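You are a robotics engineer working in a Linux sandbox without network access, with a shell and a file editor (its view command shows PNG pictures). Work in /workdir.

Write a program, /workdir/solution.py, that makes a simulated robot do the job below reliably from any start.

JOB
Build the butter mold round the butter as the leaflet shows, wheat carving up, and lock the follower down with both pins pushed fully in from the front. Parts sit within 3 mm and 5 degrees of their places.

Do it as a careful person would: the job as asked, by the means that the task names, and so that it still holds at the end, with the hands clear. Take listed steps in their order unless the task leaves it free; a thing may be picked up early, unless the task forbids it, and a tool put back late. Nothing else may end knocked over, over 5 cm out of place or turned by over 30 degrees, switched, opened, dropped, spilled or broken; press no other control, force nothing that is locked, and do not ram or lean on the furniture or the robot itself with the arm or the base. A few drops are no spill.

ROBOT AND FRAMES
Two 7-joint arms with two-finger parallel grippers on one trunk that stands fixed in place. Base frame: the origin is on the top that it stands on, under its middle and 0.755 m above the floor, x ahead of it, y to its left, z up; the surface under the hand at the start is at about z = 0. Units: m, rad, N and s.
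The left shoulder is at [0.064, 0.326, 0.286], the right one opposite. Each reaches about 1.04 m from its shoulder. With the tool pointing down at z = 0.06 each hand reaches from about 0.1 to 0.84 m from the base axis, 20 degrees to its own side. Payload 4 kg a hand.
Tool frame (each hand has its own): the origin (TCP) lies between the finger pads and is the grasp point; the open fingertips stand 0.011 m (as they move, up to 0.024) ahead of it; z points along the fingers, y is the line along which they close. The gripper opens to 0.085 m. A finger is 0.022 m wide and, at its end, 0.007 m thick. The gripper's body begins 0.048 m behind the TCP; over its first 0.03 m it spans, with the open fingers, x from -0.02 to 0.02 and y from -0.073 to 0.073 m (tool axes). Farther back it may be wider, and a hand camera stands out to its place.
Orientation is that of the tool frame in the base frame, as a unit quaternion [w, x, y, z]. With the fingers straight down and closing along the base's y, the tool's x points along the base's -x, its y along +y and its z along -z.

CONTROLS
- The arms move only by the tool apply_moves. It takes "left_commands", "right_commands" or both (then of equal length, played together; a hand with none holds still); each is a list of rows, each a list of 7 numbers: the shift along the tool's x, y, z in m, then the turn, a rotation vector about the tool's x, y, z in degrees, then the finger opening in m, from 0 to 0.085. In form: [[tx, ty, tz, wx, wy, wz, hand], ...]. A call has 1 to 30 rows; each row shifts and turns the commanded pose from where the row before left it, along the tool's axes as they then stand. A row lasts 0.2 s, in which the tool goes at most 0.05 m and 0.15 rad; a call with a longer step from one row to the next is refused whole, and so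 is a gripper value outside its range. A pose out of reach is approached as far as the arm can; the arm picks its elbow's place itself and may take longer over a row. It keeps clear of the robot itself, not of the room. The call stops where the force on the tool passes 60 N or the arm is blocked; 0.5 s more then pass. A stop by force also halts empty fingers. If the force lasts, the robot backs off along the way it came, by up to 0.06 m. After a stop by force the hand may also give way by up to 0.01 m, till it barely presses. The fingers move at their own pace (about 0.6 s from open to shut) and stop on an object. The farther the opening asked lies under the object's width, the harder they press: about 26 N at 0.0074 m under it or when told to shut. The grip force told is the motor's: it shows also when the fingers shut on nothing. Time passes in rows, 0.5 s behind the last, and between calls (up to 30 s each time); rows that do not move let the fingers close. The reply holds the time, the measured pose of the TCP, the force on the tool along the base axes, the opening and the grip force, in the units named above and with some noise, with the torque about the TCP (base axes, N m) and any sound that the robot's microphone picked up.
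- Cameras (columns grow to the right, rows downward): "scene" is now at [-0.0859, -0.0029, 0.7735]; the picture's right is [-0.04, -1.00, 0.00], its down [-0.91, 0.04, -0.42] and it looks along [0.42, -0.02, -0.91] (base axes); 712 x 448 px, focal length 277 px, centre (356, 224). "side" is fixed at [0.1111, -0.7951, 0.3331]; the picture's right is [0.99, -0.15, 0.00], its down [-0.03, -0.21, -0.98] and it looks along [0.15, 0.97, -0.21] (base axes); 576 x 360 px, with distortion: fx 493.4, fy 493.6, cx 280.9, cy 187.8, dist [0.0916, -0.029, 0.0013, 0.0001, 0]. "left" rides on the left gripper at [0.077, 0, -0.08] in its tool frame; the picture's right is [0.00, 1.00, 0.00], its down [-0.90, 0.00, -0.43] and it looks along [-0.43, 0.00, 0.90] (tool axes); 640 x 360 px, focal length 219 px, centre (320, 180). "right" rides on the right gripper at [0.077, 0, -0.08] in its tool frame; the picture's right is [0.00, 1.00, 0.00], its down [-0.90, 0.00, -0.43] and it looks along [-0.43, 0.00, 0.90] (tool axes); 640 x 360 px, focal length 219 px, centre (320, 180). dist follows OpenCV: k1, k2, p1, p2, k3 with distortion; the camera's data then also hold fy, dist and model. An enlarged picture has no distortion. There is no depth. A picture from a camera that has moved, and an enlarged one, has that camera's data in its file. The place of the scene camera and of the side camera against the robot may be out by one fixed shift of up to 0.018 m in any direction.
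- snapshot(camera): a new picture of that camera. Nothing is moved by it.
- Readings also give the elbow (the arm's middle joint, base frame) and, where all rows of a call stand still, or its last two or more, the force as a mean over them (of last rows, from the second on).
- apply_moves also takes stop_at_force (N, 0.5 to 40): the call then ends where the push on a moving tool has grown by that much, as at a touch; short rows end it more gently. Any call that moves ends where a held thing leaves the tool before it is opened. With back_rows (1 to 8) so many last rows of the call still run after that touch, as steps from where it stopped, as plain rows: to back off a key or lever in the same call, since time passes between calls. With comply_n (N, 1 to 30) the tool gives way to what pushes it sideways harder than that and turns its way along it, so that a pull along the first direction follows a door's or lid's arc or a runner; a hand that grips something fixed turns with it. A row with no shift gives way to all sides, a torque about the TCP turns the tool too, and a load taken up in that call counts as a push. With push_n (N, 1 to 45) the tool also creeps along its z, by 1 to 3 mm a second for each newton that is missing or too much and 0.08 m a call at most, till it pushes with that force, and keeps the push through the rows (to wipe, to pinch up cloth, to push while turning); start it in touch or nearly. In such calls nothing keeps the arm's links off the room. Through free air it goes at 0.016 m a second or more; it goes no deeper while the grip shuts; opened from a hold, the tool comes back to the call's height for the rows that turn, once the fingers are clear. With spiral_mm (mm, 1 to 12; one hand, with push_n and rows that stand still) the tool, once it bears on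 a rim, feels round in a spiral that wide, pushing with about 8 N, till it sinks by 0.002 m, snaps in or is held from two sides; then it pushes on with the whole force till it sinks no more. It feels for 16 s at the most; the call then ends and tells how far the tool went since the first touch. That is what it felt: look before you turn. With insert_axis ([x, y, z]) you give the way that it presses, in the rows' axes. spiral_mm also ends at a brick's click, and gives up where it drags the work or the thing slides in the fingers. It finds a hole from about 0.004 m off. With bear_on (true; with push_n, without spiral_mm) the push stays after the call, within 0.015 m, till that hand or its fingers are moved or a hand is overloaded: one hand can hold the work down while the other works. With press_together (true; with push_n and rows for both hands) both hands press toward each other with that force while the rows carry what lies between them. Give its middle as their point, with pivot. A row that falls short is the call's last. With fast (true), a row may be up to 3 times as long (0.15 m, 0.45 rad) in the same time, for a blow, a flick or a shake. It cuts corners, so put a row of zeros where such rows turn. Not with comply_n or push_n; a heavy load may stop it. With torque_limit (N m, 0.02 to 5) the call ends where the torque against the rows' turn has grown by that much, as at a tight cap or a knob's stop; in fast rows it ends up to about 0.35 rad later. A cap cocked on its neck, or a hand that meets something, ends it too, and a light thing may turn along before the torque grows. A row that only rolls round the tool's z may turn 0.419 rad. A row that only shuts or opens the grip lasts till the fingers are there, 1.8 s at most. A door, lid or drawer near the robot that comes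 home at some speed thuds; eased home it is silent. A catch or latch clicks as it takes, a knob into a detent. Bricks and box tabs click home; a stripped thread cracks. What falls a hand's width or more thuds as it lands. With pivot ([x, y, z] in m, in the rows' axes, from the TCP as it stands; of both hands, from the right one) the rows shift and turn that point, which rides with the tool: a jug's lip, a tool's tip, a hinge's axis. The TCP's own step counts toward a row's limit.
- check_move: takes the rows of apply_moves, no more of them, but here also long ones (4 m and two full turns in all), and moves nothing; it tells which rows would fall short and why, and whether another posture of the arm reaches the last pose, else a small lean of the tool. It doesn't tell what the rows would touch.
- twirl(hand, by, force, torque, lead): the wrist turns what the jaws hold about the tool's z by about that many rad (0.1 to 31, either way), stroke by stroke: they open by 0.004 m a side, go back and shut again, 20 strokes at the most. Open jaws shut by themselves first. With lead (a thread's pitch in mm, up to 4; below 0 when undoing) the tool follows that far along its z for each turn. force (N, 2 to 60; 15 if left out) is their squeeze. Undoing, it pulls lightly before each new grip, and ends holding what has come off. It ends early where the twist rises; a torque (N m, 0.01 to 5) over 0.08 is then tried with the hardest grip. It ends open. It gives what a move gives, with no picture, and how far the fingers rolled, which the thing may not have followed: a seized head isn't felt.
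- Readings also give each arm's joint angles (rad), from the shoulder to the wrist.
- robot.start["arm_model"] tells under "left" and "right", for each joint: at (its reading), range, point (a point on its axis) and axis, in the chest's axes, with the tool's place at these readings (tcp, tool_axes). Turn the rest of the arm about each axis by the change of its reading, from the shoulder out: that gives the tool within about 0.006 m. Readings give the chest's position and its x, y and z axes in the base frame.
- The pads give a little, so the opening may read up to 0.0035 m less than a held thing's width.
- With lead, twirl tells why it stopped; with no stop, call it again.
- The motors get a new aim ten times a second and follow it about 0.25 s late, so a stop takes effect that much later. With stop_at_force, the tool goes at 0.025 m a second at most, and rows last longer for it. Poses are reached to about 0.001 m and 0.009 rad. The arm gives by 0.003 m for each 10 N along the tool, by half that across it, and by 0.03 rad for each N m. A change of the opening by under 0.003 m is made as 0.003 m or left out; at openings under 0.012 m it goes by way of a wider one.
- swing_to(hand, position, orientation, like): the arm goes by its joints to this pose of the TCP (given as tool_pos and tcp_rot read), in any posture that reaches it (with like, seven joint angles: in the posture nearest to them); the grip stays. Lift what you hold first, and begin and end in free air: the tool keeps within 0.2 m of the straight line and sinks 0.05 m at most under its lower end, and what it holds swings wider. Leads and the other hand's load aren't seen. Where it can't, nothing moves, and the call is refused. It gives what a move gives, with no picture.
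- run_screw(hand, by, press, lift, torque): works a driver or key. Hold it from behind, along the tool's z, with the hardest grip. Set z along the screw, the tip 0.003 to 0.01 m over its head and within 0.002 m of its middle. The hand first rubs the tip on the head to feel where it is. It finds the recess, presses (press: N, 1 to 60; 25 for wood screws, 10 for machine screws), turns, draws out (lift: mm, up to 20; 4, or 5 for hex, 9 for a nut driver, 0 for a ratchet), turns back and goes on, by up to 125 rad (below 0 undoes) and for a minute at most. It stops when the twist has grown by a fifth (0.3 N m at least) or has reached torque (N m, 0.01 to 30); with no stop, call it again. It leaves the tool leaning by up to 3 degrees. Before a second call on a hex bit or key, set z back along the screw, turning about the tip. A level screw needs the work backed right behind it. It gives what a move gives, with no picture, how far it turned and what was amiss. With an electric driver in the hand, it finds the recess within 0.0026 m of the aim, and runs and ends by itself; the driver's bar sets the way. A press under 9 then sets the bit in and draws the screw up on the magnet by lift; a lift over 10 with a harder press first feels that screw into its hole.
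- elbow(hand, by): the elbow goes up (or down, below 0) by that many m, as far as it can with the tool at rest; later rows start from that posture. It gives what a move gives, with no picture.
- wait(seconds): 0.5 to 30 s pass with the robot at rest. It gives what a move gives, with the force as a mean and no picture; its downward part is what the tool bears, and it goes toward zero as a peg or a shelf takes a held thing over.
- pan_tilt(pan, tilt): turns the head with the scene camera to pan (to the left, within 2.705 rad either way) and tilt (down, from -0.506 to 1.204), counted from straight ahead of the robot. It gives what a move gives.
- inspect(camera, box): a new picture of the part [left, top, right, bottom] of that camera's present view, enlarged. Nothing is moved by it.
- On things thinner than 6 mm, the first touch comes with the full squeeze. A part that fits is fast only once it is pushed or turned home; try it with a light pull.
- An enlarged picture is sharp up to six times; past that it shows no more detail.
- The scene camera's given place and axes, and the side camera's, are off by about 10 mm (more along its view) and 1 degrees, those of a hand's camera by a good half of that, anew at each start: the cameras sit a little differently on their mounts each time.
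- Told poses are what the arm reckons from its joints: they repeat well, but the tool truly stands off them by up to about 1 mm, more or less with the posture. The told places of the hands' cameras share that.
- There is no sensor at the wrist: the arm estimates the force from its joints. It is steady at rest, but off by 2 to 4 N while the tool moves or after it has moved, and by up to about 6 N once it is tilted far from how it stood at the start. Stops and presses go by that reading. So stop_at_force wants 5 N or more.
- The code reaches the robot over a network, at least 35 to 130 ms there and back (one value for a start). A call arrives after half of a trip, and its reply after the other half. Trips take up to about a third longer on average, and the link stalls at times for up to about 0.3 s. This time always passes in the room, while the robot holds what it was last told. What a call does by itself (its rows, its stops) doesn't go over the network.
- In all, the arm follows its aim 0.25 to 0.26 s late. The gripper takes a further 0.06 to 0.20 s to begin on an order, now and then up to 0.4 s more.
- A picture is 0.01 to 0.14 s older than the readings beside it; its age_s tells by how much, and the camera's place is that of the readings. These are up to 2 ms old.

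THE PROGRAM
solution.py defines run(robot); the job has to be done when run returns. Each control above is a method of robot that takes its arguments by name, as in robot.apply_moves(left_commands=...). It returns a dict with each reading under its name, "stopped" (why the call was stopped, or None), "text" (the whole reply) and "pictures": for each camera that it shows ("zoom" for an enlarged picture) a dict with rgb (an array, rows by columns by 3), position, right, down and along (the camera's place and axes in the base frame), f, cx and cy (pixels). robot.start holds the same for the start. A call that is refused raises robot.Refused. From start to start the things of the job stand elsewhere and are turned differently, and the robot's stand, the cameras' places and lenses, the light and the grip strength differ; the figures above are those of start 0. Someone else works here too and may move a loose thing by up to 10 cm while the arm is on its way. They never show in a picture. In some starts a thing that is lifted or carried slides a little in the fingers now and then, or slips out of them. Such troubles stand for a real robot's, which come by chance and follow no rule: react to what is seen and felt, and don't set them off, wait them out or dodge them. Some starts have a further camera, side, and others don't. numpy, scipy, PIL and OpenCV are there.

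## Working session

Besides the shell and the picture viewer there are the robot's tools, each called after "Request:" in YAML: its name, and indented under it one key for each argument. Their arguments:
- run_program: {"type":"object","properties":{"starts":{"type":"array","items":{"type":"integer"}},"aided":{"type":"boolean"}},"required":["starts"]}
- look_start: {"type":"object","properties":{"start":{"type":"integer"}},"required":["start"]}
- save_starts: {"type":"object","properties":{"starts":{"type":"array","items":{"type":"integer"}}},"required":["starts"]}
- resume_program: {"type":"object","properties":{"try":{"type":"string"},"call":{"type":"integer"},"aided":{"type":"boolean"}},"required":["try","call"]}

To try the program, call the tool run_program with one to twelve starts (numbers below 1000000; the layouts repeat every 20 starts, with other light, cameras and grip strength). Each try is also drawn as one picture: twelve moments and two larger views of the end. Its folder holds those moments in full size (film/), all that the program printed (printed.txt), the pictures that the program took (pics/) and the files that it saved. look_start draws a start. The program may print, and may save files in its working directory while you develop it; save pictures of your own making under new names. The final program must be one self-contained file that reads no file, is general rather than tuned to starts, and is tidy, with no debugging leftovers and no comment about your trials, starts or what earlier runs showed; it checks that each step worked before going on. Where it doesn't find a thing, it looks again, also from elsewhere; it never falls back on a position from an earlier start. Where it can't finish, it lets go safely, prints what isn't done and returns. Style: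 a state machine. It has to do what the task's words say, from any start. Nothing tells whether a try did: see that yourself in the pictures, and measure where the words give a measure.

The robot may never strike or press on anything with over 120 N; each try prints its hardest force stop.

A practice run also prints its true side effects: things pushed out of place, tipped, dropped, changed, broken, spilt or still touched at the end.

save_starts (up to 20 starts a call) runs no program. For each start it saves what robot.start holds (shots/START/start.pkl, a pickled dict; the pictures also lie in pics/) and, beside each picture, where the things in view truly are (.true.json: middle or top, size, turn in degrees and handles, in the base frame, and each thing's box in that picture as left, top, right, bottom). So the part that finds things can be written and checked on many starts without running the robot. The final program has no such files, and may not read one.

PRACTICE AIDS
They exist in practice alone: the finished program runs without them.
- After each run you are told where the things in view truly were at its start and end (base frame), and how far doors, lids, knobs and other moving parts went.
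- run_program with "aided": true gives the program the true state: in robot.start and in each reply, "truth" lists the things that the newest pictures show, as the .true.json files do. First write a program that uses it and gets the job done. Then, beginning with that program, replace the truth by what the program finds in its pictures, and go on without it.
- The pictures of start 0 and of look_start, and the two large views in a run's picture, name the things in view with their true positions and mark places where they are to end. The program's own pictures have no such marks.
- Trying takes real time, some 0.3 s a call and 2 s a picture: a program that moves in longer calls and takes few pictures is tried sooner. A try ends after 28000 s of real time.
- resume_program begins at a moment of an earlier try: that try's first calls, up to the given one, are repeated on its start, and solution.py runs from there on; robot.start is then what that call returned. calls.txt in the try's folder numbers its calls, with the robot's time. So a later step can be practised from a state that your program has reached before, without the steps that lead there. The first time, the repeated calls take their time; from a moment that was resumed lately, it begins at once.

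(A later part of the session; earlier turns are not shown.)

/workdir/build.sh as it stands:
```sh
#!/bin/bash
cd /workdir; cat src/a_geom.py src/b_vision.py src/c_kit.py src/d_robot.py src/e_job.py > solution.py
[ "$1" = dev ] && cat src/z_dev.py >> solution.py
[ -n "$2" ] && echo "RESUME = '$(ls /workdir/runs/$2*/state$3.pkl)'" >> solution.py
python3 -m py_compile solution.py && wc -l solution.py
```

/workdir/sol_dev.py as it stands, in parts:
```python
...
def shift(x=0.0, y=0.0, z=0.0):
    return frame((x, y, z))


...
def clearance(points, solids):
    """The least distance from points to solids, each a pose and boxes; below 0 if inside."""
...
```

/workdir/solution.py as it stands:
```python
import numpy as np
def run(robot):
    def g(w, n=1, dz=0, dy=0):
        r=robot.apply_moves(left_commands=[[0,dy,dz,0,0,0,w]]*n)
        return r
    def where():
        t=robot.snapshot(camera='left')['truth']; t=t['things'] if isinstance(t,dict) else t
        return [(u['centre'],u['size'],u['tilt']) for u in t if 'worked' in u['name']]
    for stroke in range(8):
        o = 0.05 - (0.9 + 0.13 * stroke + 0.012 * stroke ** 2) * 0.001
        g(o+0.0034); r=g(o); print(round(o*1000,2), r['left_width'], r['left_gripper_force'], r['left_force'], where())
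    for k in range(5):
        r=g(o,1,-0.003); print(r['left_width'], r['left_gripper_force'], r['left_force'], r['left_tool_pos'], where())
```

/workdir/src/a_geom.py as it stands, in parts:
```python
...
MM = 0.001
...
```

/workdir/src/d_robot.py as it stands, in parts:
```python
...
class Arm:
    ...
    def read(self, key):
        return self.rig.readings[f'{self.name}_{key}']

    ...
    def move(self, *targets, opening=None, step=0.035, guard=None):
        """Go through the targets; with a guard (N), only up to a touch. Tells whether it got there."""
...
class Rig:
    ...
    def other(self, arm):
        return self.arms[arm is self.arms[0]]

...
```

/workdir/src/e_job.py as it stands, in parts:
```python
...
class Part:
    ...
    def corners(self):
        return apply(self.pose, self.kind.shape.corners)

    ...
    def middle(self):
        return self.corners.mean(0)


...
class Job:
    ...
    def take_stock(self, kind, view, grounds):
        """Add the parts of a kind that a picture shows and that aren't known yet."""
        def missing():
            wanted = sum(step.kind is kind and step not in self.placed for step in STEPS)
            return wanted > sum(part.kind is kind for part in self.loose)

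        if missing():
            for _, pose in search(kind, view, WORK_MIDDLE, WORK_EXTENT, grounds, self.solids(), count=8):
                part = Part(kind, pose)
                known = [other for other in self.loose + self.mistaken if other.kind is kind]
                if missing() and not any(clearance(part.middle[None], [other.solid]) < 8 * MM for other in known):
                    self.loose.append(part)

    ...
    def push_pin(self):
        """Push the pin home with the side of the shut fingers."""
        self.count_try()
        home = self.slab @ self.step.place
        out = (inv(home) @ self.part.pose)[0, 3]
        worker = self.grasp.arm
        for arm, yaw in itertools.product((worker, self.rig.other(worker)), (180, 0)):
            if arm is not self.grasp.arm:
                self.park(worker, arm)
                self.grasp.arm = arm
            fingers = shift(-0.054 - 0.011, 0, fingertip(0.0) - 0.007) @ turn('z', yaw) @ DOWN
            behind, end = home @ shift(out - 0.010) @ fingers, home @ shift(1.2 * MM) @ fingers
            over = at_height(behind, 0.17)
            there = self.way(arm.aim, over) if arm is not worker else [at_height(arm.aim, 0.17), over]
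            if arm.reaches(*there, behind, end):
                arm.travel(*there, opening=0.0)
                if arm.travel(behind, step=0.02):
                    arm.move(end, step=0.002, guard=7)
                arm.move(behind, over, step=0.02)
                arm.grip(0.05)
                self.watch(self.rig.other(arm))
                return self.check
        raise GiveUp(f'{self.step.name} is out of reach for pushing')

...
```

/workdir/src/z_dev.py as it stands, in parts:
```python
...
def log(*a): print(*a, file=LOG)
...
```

View /workdir/v/p1.png

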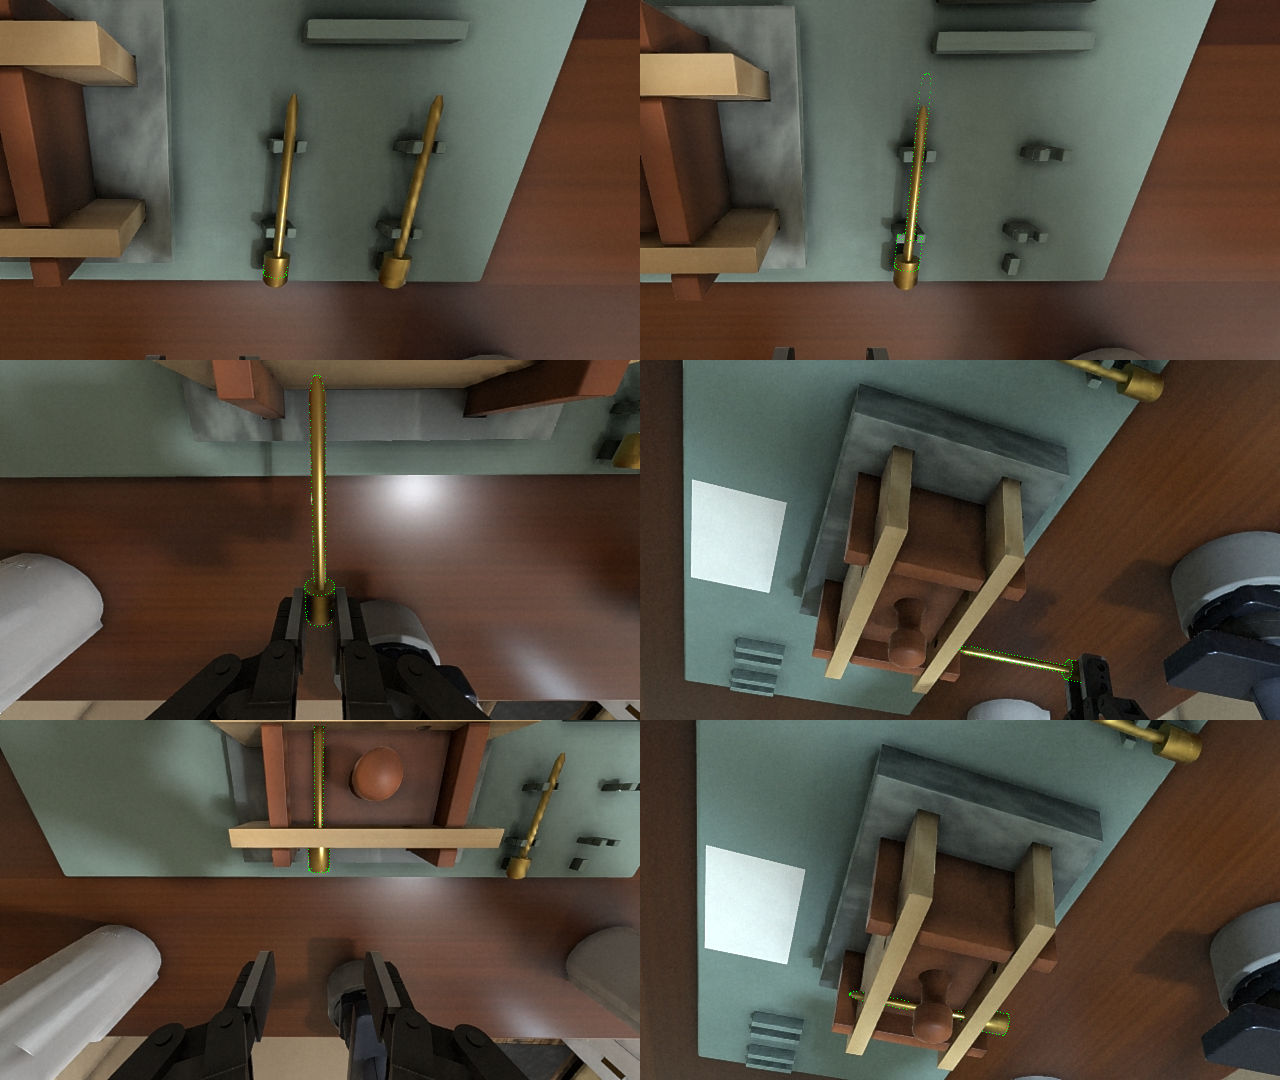

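```bash
cd /workdir; python3 - <<'EOF'
def rep(a,b):
    global s
    assert s.count(a)>=1,a
    s=s.replace(a,b)
s=open('src/e_job.py').read()
rep('''        return self.corners.mean(0)
''','''        return (self.corners.min(0) + self.corners.max(0)) / 2

    def covers(self, other):
        """Whether the other's middle lies on this part, as seen from above."""
        return clearance(np.array([[*other.middle[:2], self.middle[2]]]), [self.solid]) < 10 * MM
''')
rep("not any(clearance(part.middle[None], [other.solid]) < 8 * MM for other in known)","not any(other.covers(part) for other in known)")
rep("home @ shift(1.2 * MM) @ fingers","home @ shift(2.5 * MM) @ fingers")
rep("arm.move(end, step=0.002, guard=7)","arm.move(end, step=0.0015, guard=6)")
open('src/e_job.py','w').write(s)
EOF
./build.sh dev
cat > lg.sh <<'EOF'
#!/bin/bash
# condensed log
grep -v "measure_mold mold 0.[789]\|^plan_grasp\|^let_go\|^check #\|^take #\|^insert #\|apply_moves stopped: stopped in row [0-9]* (.* hand): the force on the tool changed" /workdir/runs/$1*/log.txt | sed 's/(true yaw/(/; s/  */ /g; s/\[ /[/g; s/ \]/]/g' | cut -c1-${2:-150}
EOF
chmod +x lg.sh
```

```text
1436 solution.py
```

Request:
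run_program:
  starts: [24,32,30]
  aided: true

```text
start 24: the program ran to its end; ended at 808 s after 422 calls; force stops 0; side effects: none; picture: runs/024_start24/film.png
truly, at the start (base frame, m): carved wheat block middle [0.196, 0.317, 0.018], turned 178.0 degrees; short end wall middle [0.355, 0.315, 0.046], turned 0.0 degrees; long side wall middle [0.33, -0.185, 0.046], turned -90.0 degrees; locking pin middle [0.236, -0.14, 0.03], turned -90.0 degrees; short end wall middle [0.355, 0.25, 0.046], turned 0.0 degrees; long side wall middle [0.395, -0.185, 0.046], turned -90.0 degrees; locking pin middle [0.236, -0.215, 0.03], turned -90.0 degrees; worked butter middle [0.388, 0.095, 0.023], turned -90.0 degrees; follower middle [0.3, 0.185, 0.039], turned 0.0 degrees; dinner candle middle [0.693, 0.418, 0.238], turned 109.0 degrees; dinner candle middle [0.628, 0.574, 0.238], turned 119.0 degrees; soapstone slab middle [0.265, 0.03, 0.028], turned -90.0 degrees; butter making board middle [0.3, 0.03, 0.017], turned -90.0 degrees; candlestick middle [0.693, 0.417, 0.07], turned -75.0 degrees; candlestick middle [0.629, 0.572, 0.07], turned -65.0 degrees; leaflet middle [0.665, 0.1, 0.133], turned -90.0 degrees
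truly, at the end (base frame, m): carved wheat block middle [0.265, 0.03, 0.044], turned -90.0 degrees; short end wall middle [0.266, 0.087, 0.064], turned 0.0 degrees; long side wall middle [0.231, 0.03, 0.064], turned -90.0 degrees; locking pin middle [0.259, -0.001, 0.086], turned -90.0 degrees; short end wall middle [0.266, -0.027, 0.064], turned 0.0 degrees; long side wall middle [0.299, 0.03, 0.064], turned -90.0 degrees; locking pin middle [0.259, 0.061, 0.086], turned -90.0 degrees; worked butter middle [0.265, 0.03, 0.061], turned 90.0 degrees; follower middle [0.266, 0.03, 0.099], turned -90.0 degrees; dinner candle middle [0.628, 0.574, 0.238], turned 119.0 degrees; dinner candle middle [0.693, 0.418, 0.238], turned 109.0 degrees
truly, parts that move: serving turntable turns from 0 (shut) to 360 (open) degrees: -0 at the start, -0 to -0 on the way, -0 at the end
the wheat block slipped out of the fingers; looking for it
the left end wall slipped out of the fingers; looking for it
the butter slipped out of the fingers; looking for it
the butter slipped out of the fingers; looking for it
the butter slipped out of the fingers; looking for it
The mold is built and both pins are in.
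{'find_part': 14, 'approach': 14, 'carry': 14, 'dropped': 5, 'put_back': 0, 'push_pin': 2} 750

start 32: the program ran to its end; ended at 604 s after 313 calls; force stops 0; side effects: none; picture: runs/024_start32/film.png
truly, at the start (base frame, m): carved wheat block middle [0.174, 0.244, 0.018], turned -158.0 degrees; short end wall middle [0.355, 0.315, 0.046], turned 0.0 degrees; long side wall middle [0.33, -0.185, 0.046], turned -90.0 degrees; locking pin middle [0.236, -0.14, 0.03], turned -90.0 degrees; short end wall middle [0.355, 0.25, 0.046], turned 0.0 degrees; long side wall middle [0.395, -0.185, 0.046], turned -90.0 degrees; locking pin middle [0.236, -0.215, 0.03], turned -90.0 degrees; worked butter middle [0.388, 0.095, 0.023], turned -90.0 degrees; follower middle [0.3, 0.185, 0.039], turned 0.0 degrees; dinner candle middle [0.66, 0.455, 0.238], turned 100.0 degrees; leaflet middle [0.665, 0.1, 0.133], turned -90.0 degrees; butter making board middle [0.3, 0.03, 0.017], turned -90.0 degrees; soapstone slab middle [0.265, 0.03, 0.028], turned -90.0 degrees; dinner candle middle [0.703, 0.58, 0.238], turned 91.0 degrees; candlestick middle [0.661, 0.454, 0.07], turned -84.0 degrees; candlestick middle [0.704, 0.578, 0.07], turned -93.0 degrees
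truly, at the end (base frame, m): carved wheat block middle [0.265, 0.03, 0.044], turned -90.0 degrees; short end wall middle [0.266, -0.027, 0.064], turned 0.0 degrees; long side wall middle [0.299, 0.029, 0.064], turned -90.0 degrees; locking pin middle [0.259, -0.002, 0.086], turned -90.0 degrees; short end wall middle [0.266, 0.087, 0.064], turned 0.0 degrees; long side wall middle [0.231, 0.03, 0.064], turned -90.0 degrees; locking pin middle [0.258, 0.061, 0.086], turned -90.0 degrees; worked butter middle [0.266, 0.029, 0.061], turned -90.0 degrees; follower middle [0.266, 0.03, 0.099], turned 90.0 degrees; dinner candle middle [0.66, 0.455, 0.238], turned 100.0 degrees; dinner candle middle [0.703, 0.58, 0.238], turned 91.0 degrees; salt shaker middle [0.595, -0.628, 0.06], turned -101.0 degrees
truly, parts that move: serving turntable turns from 0 (shut) to 360 (open) degrees: -0 at the start, -0 to -0 on the way, -0 at the end
The mold is built and both pins are in.
{'find_part': 9, 'approach': 10, 'carry': 9, 'dropped': 0, 'put_back': 0, 'push_pin': 2} 574

start 30: the program ran to its end; ended at 2057 s after 604 calls; force stops 0; side effects: none; picture: runs/024_start30/film.png
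truly, at the start (base frame, m): carved wheat block middle [0.173, 0.215, 0.018], turned -104.0 degrees; short end wall middle [0.305, 0.215, 0.046], turned 0.0 degrees; long side wall middle [0.28, -0.285, 0.046], turned -90.0 degrees; locking pin middle [0.186, -0.24, 0.03], turned -90.0 degrees; short end wall middle [0.305, 0.15, 0.046], turned 0.0 degrees; long side wall middle [0.345, -0.285, 0.046], turned -90.0 degrees; locking pin middle [0.186, -0.315, 0.03], turned -90.0 degrees; worked butter middle [0.338, -0.005, 0.023], turned -90.0 degrees; follower middle [0.25, 0.085, 0.039], turned 0.0 degrees; dinner candle middle [0.589, 0.354, 0.238], turned 76.0 degrees; leaflet middle [0.615, 0.0, 0.133], turned -90.0 degrees; serving turntable middle [0.528, -0.52, 0.022], turned to -0.0 degrees (shut 0.0, open 360.0); butter making board middle [0.25, -0.07, 0.017], turned -90.0 degrees; soapstone slab middle [0.215, -0.07, 0.028], turned -90.0 degrees; salt shaker middle [0.516, -0.629, 0.06], turned -83.0 degrees; candlestick middle [0.589, 0.353, 0.07], turned -108.0 degrees
truly, at the end (base frame, m): carved wheat block middle [0.215, -0.07, 0.044], turned -90.0 degrees; short end wall middle [0.216, -0.127, 0.064], turned 0.0 degrees; long side wall middle [0.249, -0.07, 0.064], turned -90.0 degrees; locking pin middle [0.208, -0.039, 0.086], turned -90.0 degrees; short end wall middle [0.216, -0.013, 0.064], turned 0.0 degrees; long side wall middle [0.181, -0.071, 0.064], turned -90.0 degrees; locking pin middle [0.19, -0.101, 0.086], turned -89.0 degrees; worked butter middle [0.216, -0.073, 0.061], turned -91.0 degrees; follower middle [0.215, -0.071, 0.099], turned 90.0 degrees; dinner candle middle [0.609, 0.486, 0.238], turned 101.0 degrees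; dinner candle middle [0.589, 0.354, 0.238], turned 76.0 degrees; salt shaker middle [0.516, -0.629, 0.06], turned -83.0 degrees; serving turntable middle [0.528, -0.52, 0.022], turned to -0.0 degrees (shut 0.0, open 360.0); pepper shaker middle [0.567, -0.623, 0.06], turned -83.0 degrees; candlestick middle [0.609, 0.485, 0.07], turned -83.0 degrees; candlestick middle [0.589, 0.353, 0.07], turned -108.0 degrees
truly, parts that move: serving turntable turns from 0 (shut) to 360 (open) degrees: -0 at the start, -0 to -0 on the way, -0 at the end
Stopped: the right pin could not be put in. Not done: the right pin
{'find_part': 24, 'approach': 21, 'carry': 11, 'dropped': 0, 'put_back': 1, 'push_pin': 1} 2364
```

```bash
cd /workdir; ./lg.sh 024_start24 | awk '/find_part.*the back/{exit} {print}' | grep -v "search\|take \|check " | head -120
```

```text
prepare #0 t=0.0 real=0 
find_slab #7 t=29.3 real=15 
 [1] resting_fit slab 0.99 [261.8 7.8 38.5] [0.4 0.4 -1.5] err [-3.3 -22.5 0.5] ( -90.0 tilt 0)
 [2] resting_fit slab 0.67 [261.9 21.4 37.7] [0.7 0.4 -0.8] err [-3.2 -8.8 -0.3] ( -90.0 tilt 0)
 [3] resting_fit slab 0.67 [225.9 7.6 39.1] [0.4 4.7 -1.5] err [-40.1 -22.8 1.2] ( -90.0 tilt 0)
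 [4] resting_fit slab 0.62 [262.5 -46.8 39.4] [0.3 0.4 -1.6] err [-2.6 -77.1 1.4] ( -90.0 tilt 0)
 [5] resting_fit slab 0.62 [250.4 7.7 38.1] [0.4 4.3 -1.3] err [-15.6 -22.6 0.2] ( -90.0 tilt 0)
 [6] resting_fit slab 0.98 [259.2 38.3 41.2] [-0.1 0.3 0.8] err [-5.9 8.5 3.2] ( -90.0 tilt 0)
 [7] resting_fit slab 0.67 [259.2 51.6 40.9] [-0. 0.7 0.3] err [-6. 21.7 2.9] ( -90.0 tilt 0)
 [8] resting_fit slab 0.55 [245.9 38.3 40.4] [-0. -3.6 0.7] err [-18.3 8.4 2.5] ( -90.0 tilt 0)
 [9] resting_fit slab 0.99 [262.1 18.7 42.1] [-0.1 -0.1 -0.8] err [-2.9 -11.5 4.1] ( -90.0 tilt 0)
 [10] resting_fit slab 0.65 [262.1 32. 41.8] [-0.1 0. -0.6] err [-2.9 1.8 3.8] ( -90.0 tilt 0)
 [11] resting_fit slab 0.63 [262.1 -35.9 42.9] [-0.1 0.4 -1.2] err [-3. -66.2 4.9] ( -90.0 tilt 0)
 [12] resting_fit slab 0.89 [255.1 31.2 41.9] [-0.1 0.5 0.1] err [-10. 1.2 3.9] ( -90.0 tilt 0)
 [13] resting_fit slab 0.46 [255. -23.6 43.2] [-0.1 4. 0.3] err [-10.9 -53.5 5.3] ( -90.0 tilt 0)
 [14] resting_fit slab 0.58 [254.9 44.6 42.4] [0. 4.8 -0.1] err [-11.2 14.6 4.4] ( -90.0 tilt 0)
 [15] resting_fit slab 0.98 [267.6 39.6 42.1] [-0.1 -0.2 1.1] err [2.7 9.8 4.1] ( -90.0 tilt 0)
 [16] resting_fit slab 0.64 [267.7 53. 42.1] [-0.1 -0.1 1.1] err [2.7 23.2 4.1] ( -90.0 tilt 0)
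 [17] resting_fit slab 0.48 [254.3 39.6 42.4] [-0.2 -0.5 1.] err [-10.6 9.8 4.4] ( -90.0 tilt 0)
 [18] resting_fit slab 0.97 [275.9 27.3 41.8] [-0.1 -1. 0.1] err [11.1 -2.7 3.8] ( -90.0 tilt 0)
 [19] resting_fit slab 0.66 [276. 40.5 41.5] [-0. -1.2 0.4] err [11.2 10.6 3.5] ( -90.0 tilt 0)
 [20] resting_fit slab 0.60 [275.8 -27. 41.9] [-0.2 -1. -0.6] err [11. -57.1 3.9] ( -90.0 tilt 0)
 [21] resting_fit slab 0.97 [259.7 37.9 42.8] [-0.1 0.3 0.8] err [-5.4 8. 4.8] ( -90.0 tilt 0)
 [22] resting_fit slab 0.67 [259.7 51.1 42.9] [-0.1 0.3 0.5] err [-5.4 21.2 4.9] ( -90.0 tilt 0)
 [23] resting_fit slab 0.57 [259.5 -16.5 41.6] [-0.2 0.7 1.2] err [-5.7 -46.2 3.6] ( -90.0 tilt 0)
 [24] resting_fit slab 0.97 [264.4 31.7 45.3] [-0.6 0.1 0.] err [-0.7 1.7 7.3] ( -90.0 tilt 0)
 [25] resting_fit slab 0.51 [263.7 -28.4 44.7] [-0.7 0.3 0.9] err [-1.3 -58.2 6.7] ( -90.0 tilt 0)
 [26] resting_fit slab 0.65 [264.3 18.4 45.4] [-0.6 0.1 0.2] err [-0.7 -11.5 7.4] ( -90.0 tilt 0)
 [27] resting_fit slab 0.98 [267.5 29.6 45.5] [-0.6 -0.4 0.4] err [2.6 -0.3 7.5] ( -90.0 tilt 0)
 [28] resting_fit slab 0.65 [267.7 43.1 45.2] [-0.6 0. 0.3] err [2.7 13.1 7.2] ( -90.0 tilt 0)
 [29] resting_fit slab 0.65 [267.4 16.5 45.2] [-0.6 -0.1 0.4] err [2.4 -13.4 7.2] ( -90.0 tilt 0)
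 [30] resting_fit slab 0.89 [265.8 32.3 45.2] [-0.5 -0. 0.2] err [0.8 2.3 7.2] ( -90.0 tilt 0)
 [31] resting_fit slab 0.57 [265.5 45.5 45.] [-0.1 4.6 -0.5] err [-0.6 15.4 7.] ( -90.0 tilt 0)
 [32] resting_fit slab 0.41 [265.4 -26.1 46.] [-0.9 1.3 2.8] err [0.2 -55.4 8.] ( -90.0 tilt 0)
 [33] resting_fit slab 0.98 [262.8 30.2 45.3] [-0.6 0.1 -0.] err [-2.2 0.1 7.3] ( -90.0 tilt 0)
 [34] resting_fit slab 0.70 [262.9 43.4 45.3] [-0.6 0.1 0.3] err [-2.1 13.4 7.3] ( -90.0 tilt 0)
 [35] resting_fit slab 0.52 [262.2 -28.5 44.4] [-0.6 0.3 0.9] err [-2.9 -58.3 6.4] ( -90.0 tilt 0)
 [36] resting_fit slab 0.98 [264.3 27.2 45.6] [-0.6 -0.2 0.] err [-0.6 -2.8 7.6] ( -90.0 tilt 0)
 [37] resting_fit slab 0.50 [264. -31.4 44.1] [-0.5 -0.9 0.5] err [-0.7 -61.3 6.1] ( -90.0 tilt 0)
 [38] resting_fit slab 0.70 [264.6 40.5 44.7] [-0.6 -0.6 -0.2] err [-0.2 10.5 6.7] ( -90.0 tilt 0)
 [39] resting_fit slab 0.99 [263.5 31.6 45.1] [-0.6 0.3 0.] err [-1.6 1.6 7.1] ( -90.0 tilt 0)
 [40] resting_fit slab 0.75 [263.6 45. 45.2] [-0.6 0.2 0.2] err [-1.5 15. 7.2] ( -90.0 tilt 0)
 [41] resting_fit slab 0.58 [250.2 31.6 44.2] [-0.1 -4.4 -0.6] err [-13.8 1.4 6.2] ( -90.0 tilt 0)
 [42] resting_fit slab 0.99 [261.8 7.9 38.6] [0.4 0.5 -1.5] err [-3.4 -22.5 0.6] ( -90.0 tilt 0)
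 [43] resting_fit slab 0.67 [262. 21.5 37.5] [0.7 0.4 -0.8] err [-3.1 -8.7 -0.5] ( -90.0 tilt 0)
 [44] resting_fit slab 0.67 [225.8 7.6 39.3] [0.4 4.7 -1.5] err [-40.2 -22.7 1.3] ( -90.0 tilt 0)
 [45] resting_fit slab 0.61 [250.3 7.7 38.2] [0.5 4.3 -1.1] err [-15.7 -22.5 0.3] ( -90.0 tilt 0)
 [46] resting_fit slab 0.61 [262.6 -46.7 39.] [0.5 0.5 -1.2] err [-2.5 -77. 1.] ( -90.0 tilt 0)
find_part #35 t=120.8 real=108 the wheat block 
 [47] resting_fit wheat block 0.77 [197.2 317.8 9.2] [177.9 0. 0.] err [1.2 0.8 -2.8] ( 178.0 tilt 0)
 [48] resting_fit wheat block 0.82 [196.9 317.1 10.5] [177.4 0.8 4.5] err [0.8 0.6 -1.6] ( 178.0 tilt 0)
 [49] resting_fit wheat block 0.63 [196.3 323.6 10.9] [7. 0. 0.] err [0.3 6.6 -1.1] ( 178.0 tilt 0)
 [50] resting_fit wheat block 0.61 [196. 324.1 11.4] [7.6 -0.4 1.6] err [-0.1 6.9 -0.6] ( 178.0 tilt 0)
 [51] resting_fit wheat block 0.59 [343.2 -150.4 12.1] [88. 0. 0.] err [147.2 -467.4 0.1] ( 178.0 tilt 0)
 [52] resting_fit wheat block 0.63 [343.6 -151.1 12.2] [85.3 5.9 -2.3] err [147.5 -467.5 0.1] ( 178.0 tilt 0)
 [53] resting_fit wheat block 0.61 [187.4 318.4 8.5] [177.8 0. 0.] err [-8.6 1.4 -3.5] ( 178.0 tilt 0)
 [54] resting_fit wheat block 0.65 [185.2 317.3 11.9] [177. 1.5 -10.8] err [-11. -0.8 -0.2] ( 178.0 tilt 0)
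 [55] resting_fit wheat block 0.55 [411.1 -240.6 11.] [79.7 0. 0.] err [215.1 -557.6 -1.] ( 178.0 tilt 0)
 [56] resting_fit wheat block 0.55 [411.1 -241.1 10.7] [78.7 3.6 4.] err [215.6 -557.8 -1.4] ( 178.0 tilt 0)
 [57] resting_fit wheat block 0.65 [418.6 -189.6 7.] [90.3 0. 0.] err [222.6 -506.6 -5.] ( 178.0 tilt 0)
 [58] resting_fit wheat block 0.64 [414.4 -190.3 13.] [87.8 3.4 2.3] err [218.6 -507. 1.] ( 178.0 tilt 0)
 [59] resting_fit wheat block 0.46 [416.8 -150.4 9.5] [90.3 0. 0.] err [220.8 -467.4 -2.5] ( 178.0 tilt 0)
 [60] resting_fit wheat block 0.62 [414.8 -151.2 12.6] [86. 5.1 3.1] err [219.2 -467.7 0.6] ( 178.0 tilt 0)
 [61] resting_fit wheat block 0.48 [194.5 306. 11.8] [9.4 0. 0.] err [-1.5 -11. -0.2] ( 178.0 tilt 0)
 [62] resting_fit wheat block 0.48 [194.5 305.4 14.5] [9.2 -2.8 0.9] err [-1.8 -11.7 2.5] ( 178.0 tilt 0)
 [63] resting_fit end wall 0.88 [356.1 249.9 9.6] [-0.1 0. 0.] err [1.1 -0.1 -2.4] ( 0.0 tilt 0)
 [64] resting_fit end wall 0.90 [357.9 250.5 8.3] [-0.1 -1. 0.1] err [2.3 0.5 -3.7] ( 0.0 tilt 0)
 [65] resting_fit end wall 0.52 [328.5 249.7 10.4] [0.9 0. 0.] err [-26.5 -0.3 -1.6] ( 0.0 tilt 0)
 [66] resting_fit end wall 0.53 [326.4 250.3 13.4] [1.2 0.1 2.] err [-28.6 -0.9 1.3] ( 0.0 tilt 0)
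 [67] resting_fit end wall 0.11 [325.3 290.2 13.2] [1.6 0. 0.] err [-29.7 -24.8 1.2] ( 0.0 tilt 0)
 [68] resting_fit end wall 0.10 [325.6 289.3 13.9] [0.9 -3.2 -0.3] err [-31.3 -25.5 1.8] ( 0.0 tilt 0)
 [69] resting_fit end wall 0.85 [356.5 315.1 9.3] [-0.2 0. 0.] err [1.5 0.1 -2.7] ( 0.0 tilt 0)
 [70] resting_fit end wall 0.85 [357.5 315.5 8.4] [-0.3 -0.5 -0.1] err [2.2 0.5 -3.6] ( 0.0 tilt 0)
 [71] resting_fit end wall 0.12 [318.2 231.3 10.5] [1.2 0. 0.] err [-36.8 -18.7 -1.5] ( 0.0 tilt 0)
 [72] resting_fit end wall 0.13 [320.9 231.3 11.6] [0.3 -3.8 0.3] err [-36.3 -18.9 -0.5] ( 0.0 tilt 0)
 [73] resting_fit end wall 0.48 [328.7 314.6 10.9] [-0.4 0. 0.] err [-26.3 -0.4 -1.1] ( 0.0 tilt 0)
 [74] resting_fit end wall 0.50 [329.2 316.5 13.] [-0.3 -1. 2.5] err [-26.4 -0. 1.] ( 0.0 tilt 0)
 [75] resting_fit end wall 0.33 [356.5 234.6 12.2] [16.4 0. 0.] err [1.5 -15.4 0.2] ( 0.0 tilt 0)
 [76] resting_fit end wall 0.34 [357.7 233.6 12.8] [16.8 -2.2 -1.3] err [1.2 -16. 0.8] ( 0.0 tilt 0)
 [77] resting_fit end wall 0.51 [340.9 308.2 12.8] [6.5 0. 0.] err [-14.1 -6.8 0.8] ( 0.0 tilt 0)
 [78] resting_fit end wall 0.52 [341.8 306.3 14.7] [6.8 -3.9 -1.1] err [-15.5 -8.4 2.6] ( 0.0 tilt 0)
 [79] resting_fit butter 0.99 [392. 94.7 6.2] [90.1 0. 0.] err [4. -0.3 -5.8] ( -90.0 tilt 0)
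 [80] resting_fit butter 0.99 [390.6 94.7 8.2] [91.1 -1.6 1.1] err [2.8 -0.6 -3.8] ( -90.0 tilt 0)
 [81] resting_fit butter 0.53 [373.5 95.8 10.1] [81.4 0. 0.] err [-14.5 0.8 -1.9] ( -90.0 tilt 0)
 [82] resting_fit butter 0.56 [374.5 95.9 9.4] [80.9 -1.5 0.7] err [-13.4 0.6 -2.6] ( -90.0 tilt 0)
 [83] resting_fit butter 0.54 [381.7 83.7 10.3] [90. 0. 0.] err [-6.3 -11.3 -1.7] ( -90.0 tilt 0)
 [84] resting_fit butter 0.54 [381.8 83.7 10.2] [89.7 0.6 -0.1] err [-6.2 -11.2 -1.8] ( -90.0 tilt 0)
 [85] resting_fit butter 0.51 [381.8 101.9 10.] [89.8 0. 0.] err [-6.2 6.9 -2.] ( -90.0 tilt 0)
 [86] resting_fit butter 0.51 [381.9 101.9 9.8] [89.6 0.3 0.1] err [-6.1 7. -2.2] ( -90.0 tilt 0)
 [87] resting_fit butter 0.61 [394.6 93.4 10.2] [81.1 0. 0.] err [6.6 -1.6 -1.8] ( -90.0 tilt 0)
 [88] resting_fit butter 0.64 [395.2 94. 9.7] [83.1 -3.1 -1.2] err [6.9 -1.6 -2.3] ( -90.0 tilt 0)
 [89] resting_fit butter 0.51 [365. 96.7 12.8] [82.7 0. 0.] err [-23. 1.7 0.8] ( -90.0 tilt 0)
 [90] resting_fit butter 0.52 [365.3 96.5 12.4] [82. 1.3 -0.3] err [-22.8 1.7 0.3] ( -90.0 tilt 0)
 [91] resting_fit butter 0.47 [369.7 83.8 11.] [89.5 0. 0.] err [-18.3 -11.2 -1.] ( -90.0 tilt 0)
 [92] resting_fit butter 0.53 [370.2 83.9 10.7] [89.3 -0. -0.2] err [-17.9 -11.1 -1.3] ( -90.0 tilt 0)
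 [93] resting_fit side wall 0.82 [329.8 -186.2 14.2] [90. 0. 0.] err [-0.2 -1.2 2.2] ( -90.0 tilt 0)
 [94] resting_fit side wall 0.85 [330.5 -186.9 13.6] [89.2 1.5 -0.3] err [0.3 -1. 1.6] ( -90.0 tilt 0)
 [95] resting_fit side wall 0.86 [394.3 -186.2 14.9] [90.1 0. 0.] err [-0.7 -1.2 2.9] ( -90.0 tilt 0)
 [96] resting_fit side wall 0.88 [394.4 -186.5 13.5] [89.7 0.5 0.8] err [-0.1 -1.2 1.5] ( -90.0 tilt 0)
 [97] resting_fit side wall 0.16 [298.6 -173.8 13.1] [88.4 0. 0.] err [-31.4 11.2 1.1] ( -90.0 tilt 0)
 [98] resting_fit side wall 0.16 [296.8 -175.1 8.6] [89.7 -2.2 3.5] err [-31.1 8.6 -3.5] ( -90.0 tilt 0)
 [99] resting_fit side wall 0.45 [362.6 -178.2 7.1] [94.4 0. 0.] err [-32.4 6.8 -4.9] ( -90.0 tilt 0)
 [100] resting_fit side wall 0.43 [360.8 -172.5 13.7] [95.5 -3.2 -2.9] err [29.2 10.4 1.6] ( -90.0 tilt 0)
 [101] resting_fit side wall 0.59 [324.5 -183.7 2.9] [90.3 0. 0.] err [-5.5 1.3 -9.1] ( -90.0 tilt 0)
 [102] resting_fit side wall 0.58 [322.1 -180.4 10.5] [91.7 -2.6 -2.] err [-9.1 3. -1.5] ( -90.0 tilt 0)
 [103] resting_fit side wall 0.66 [388.6 -183.2 5.9] [90.2 0. 0.] err [-6.4 1.8 -6.1] ( -90.0 tilt 0)
 [104] resting_fit side wall 0.66 [386.3 -185.5 9.5] [88.7 2.2 -0.2] err [-8.8 0.8 -2.5] ( -90.0 tilt 0)
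 [105] resting_fit side wall 0.47 [329.1 -173.3 14.3] [74.3 0. 0.] err [-0.9 11.7 2.3] ( -90.0 tilt 0)
 [106] resting_fit side wall 0.49 [331.4 -173.8 15.5] [74.4 -0.1 -2.8] err [-0.2 11.6 3.4] ( -90.0 tilt 0)
 [107] resting_fit side wall 0.21 [300.5 -161.5 10.] [88.7 0. 0.] err [-29.5 23.5 -2.] ( -90.0 tilt 0)
 [108] resting_fit side wall 0.24 [303.7 -161.5 11.1] [88.2 0. -3.2] err [-28.2 23.5 -0.9] ( -90.0 tilt 0)
 [109] resting_fit follower 0.83 [299.6 184.2 13.] [-0.4 0. 0.] err [-0.4 -0.8 1.] ( 0.0 tilt 0)
 [110] resting_fit follower 0.83 [299.8 184.4 12.7] [-0.4 0.1 0.3] err [-0.2 -0.8 0.7] ( 0.0 tilt 0)
 [111] resting_fit follower 0.64 [301.1 173.5 10.3] [178.7 0. 0.] err [1.1 -11.5 -1.7] ( 0.0 tilt 0)
 [112] resting_fit follower 0.65 [301.8 174.5 9.] [179. 0.8 -2.4] err [1.4 -11.6 -3.] ( 0.0 tilt 0)
 [113] resting_fit follower 0.50 [300.4 191.8 10.6] [8.9 0. 0.] err [0.4 6.8 -1.4] ( 0.0 tilt 0)
 [114] resting_fit follower 0.46 [300.6 194.3 11.] [10.7 -1.1 4.2] err [0.5 7.3 -1.1] ( 0.0 tilt 0)
 [115] resting_fit follower 0.52 [369.2 327.4 13.3] [167.9 0. 0.] err [69.2 142.4 1.3] ( 0.0 tilt 0)
 [116] resting_fit follower 0.55 [369.4 327.3 12.7] [167.3 -0. 2.7] err [69.7 143.5 0.7] ( 0.0 tilt 0)
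 [117] resting_fit follower 0.14 [390.9 293.8 10.3] [90. 0. 0.] err [90.9 108.8 -1.7] ( 0.0 tilt 0)
```

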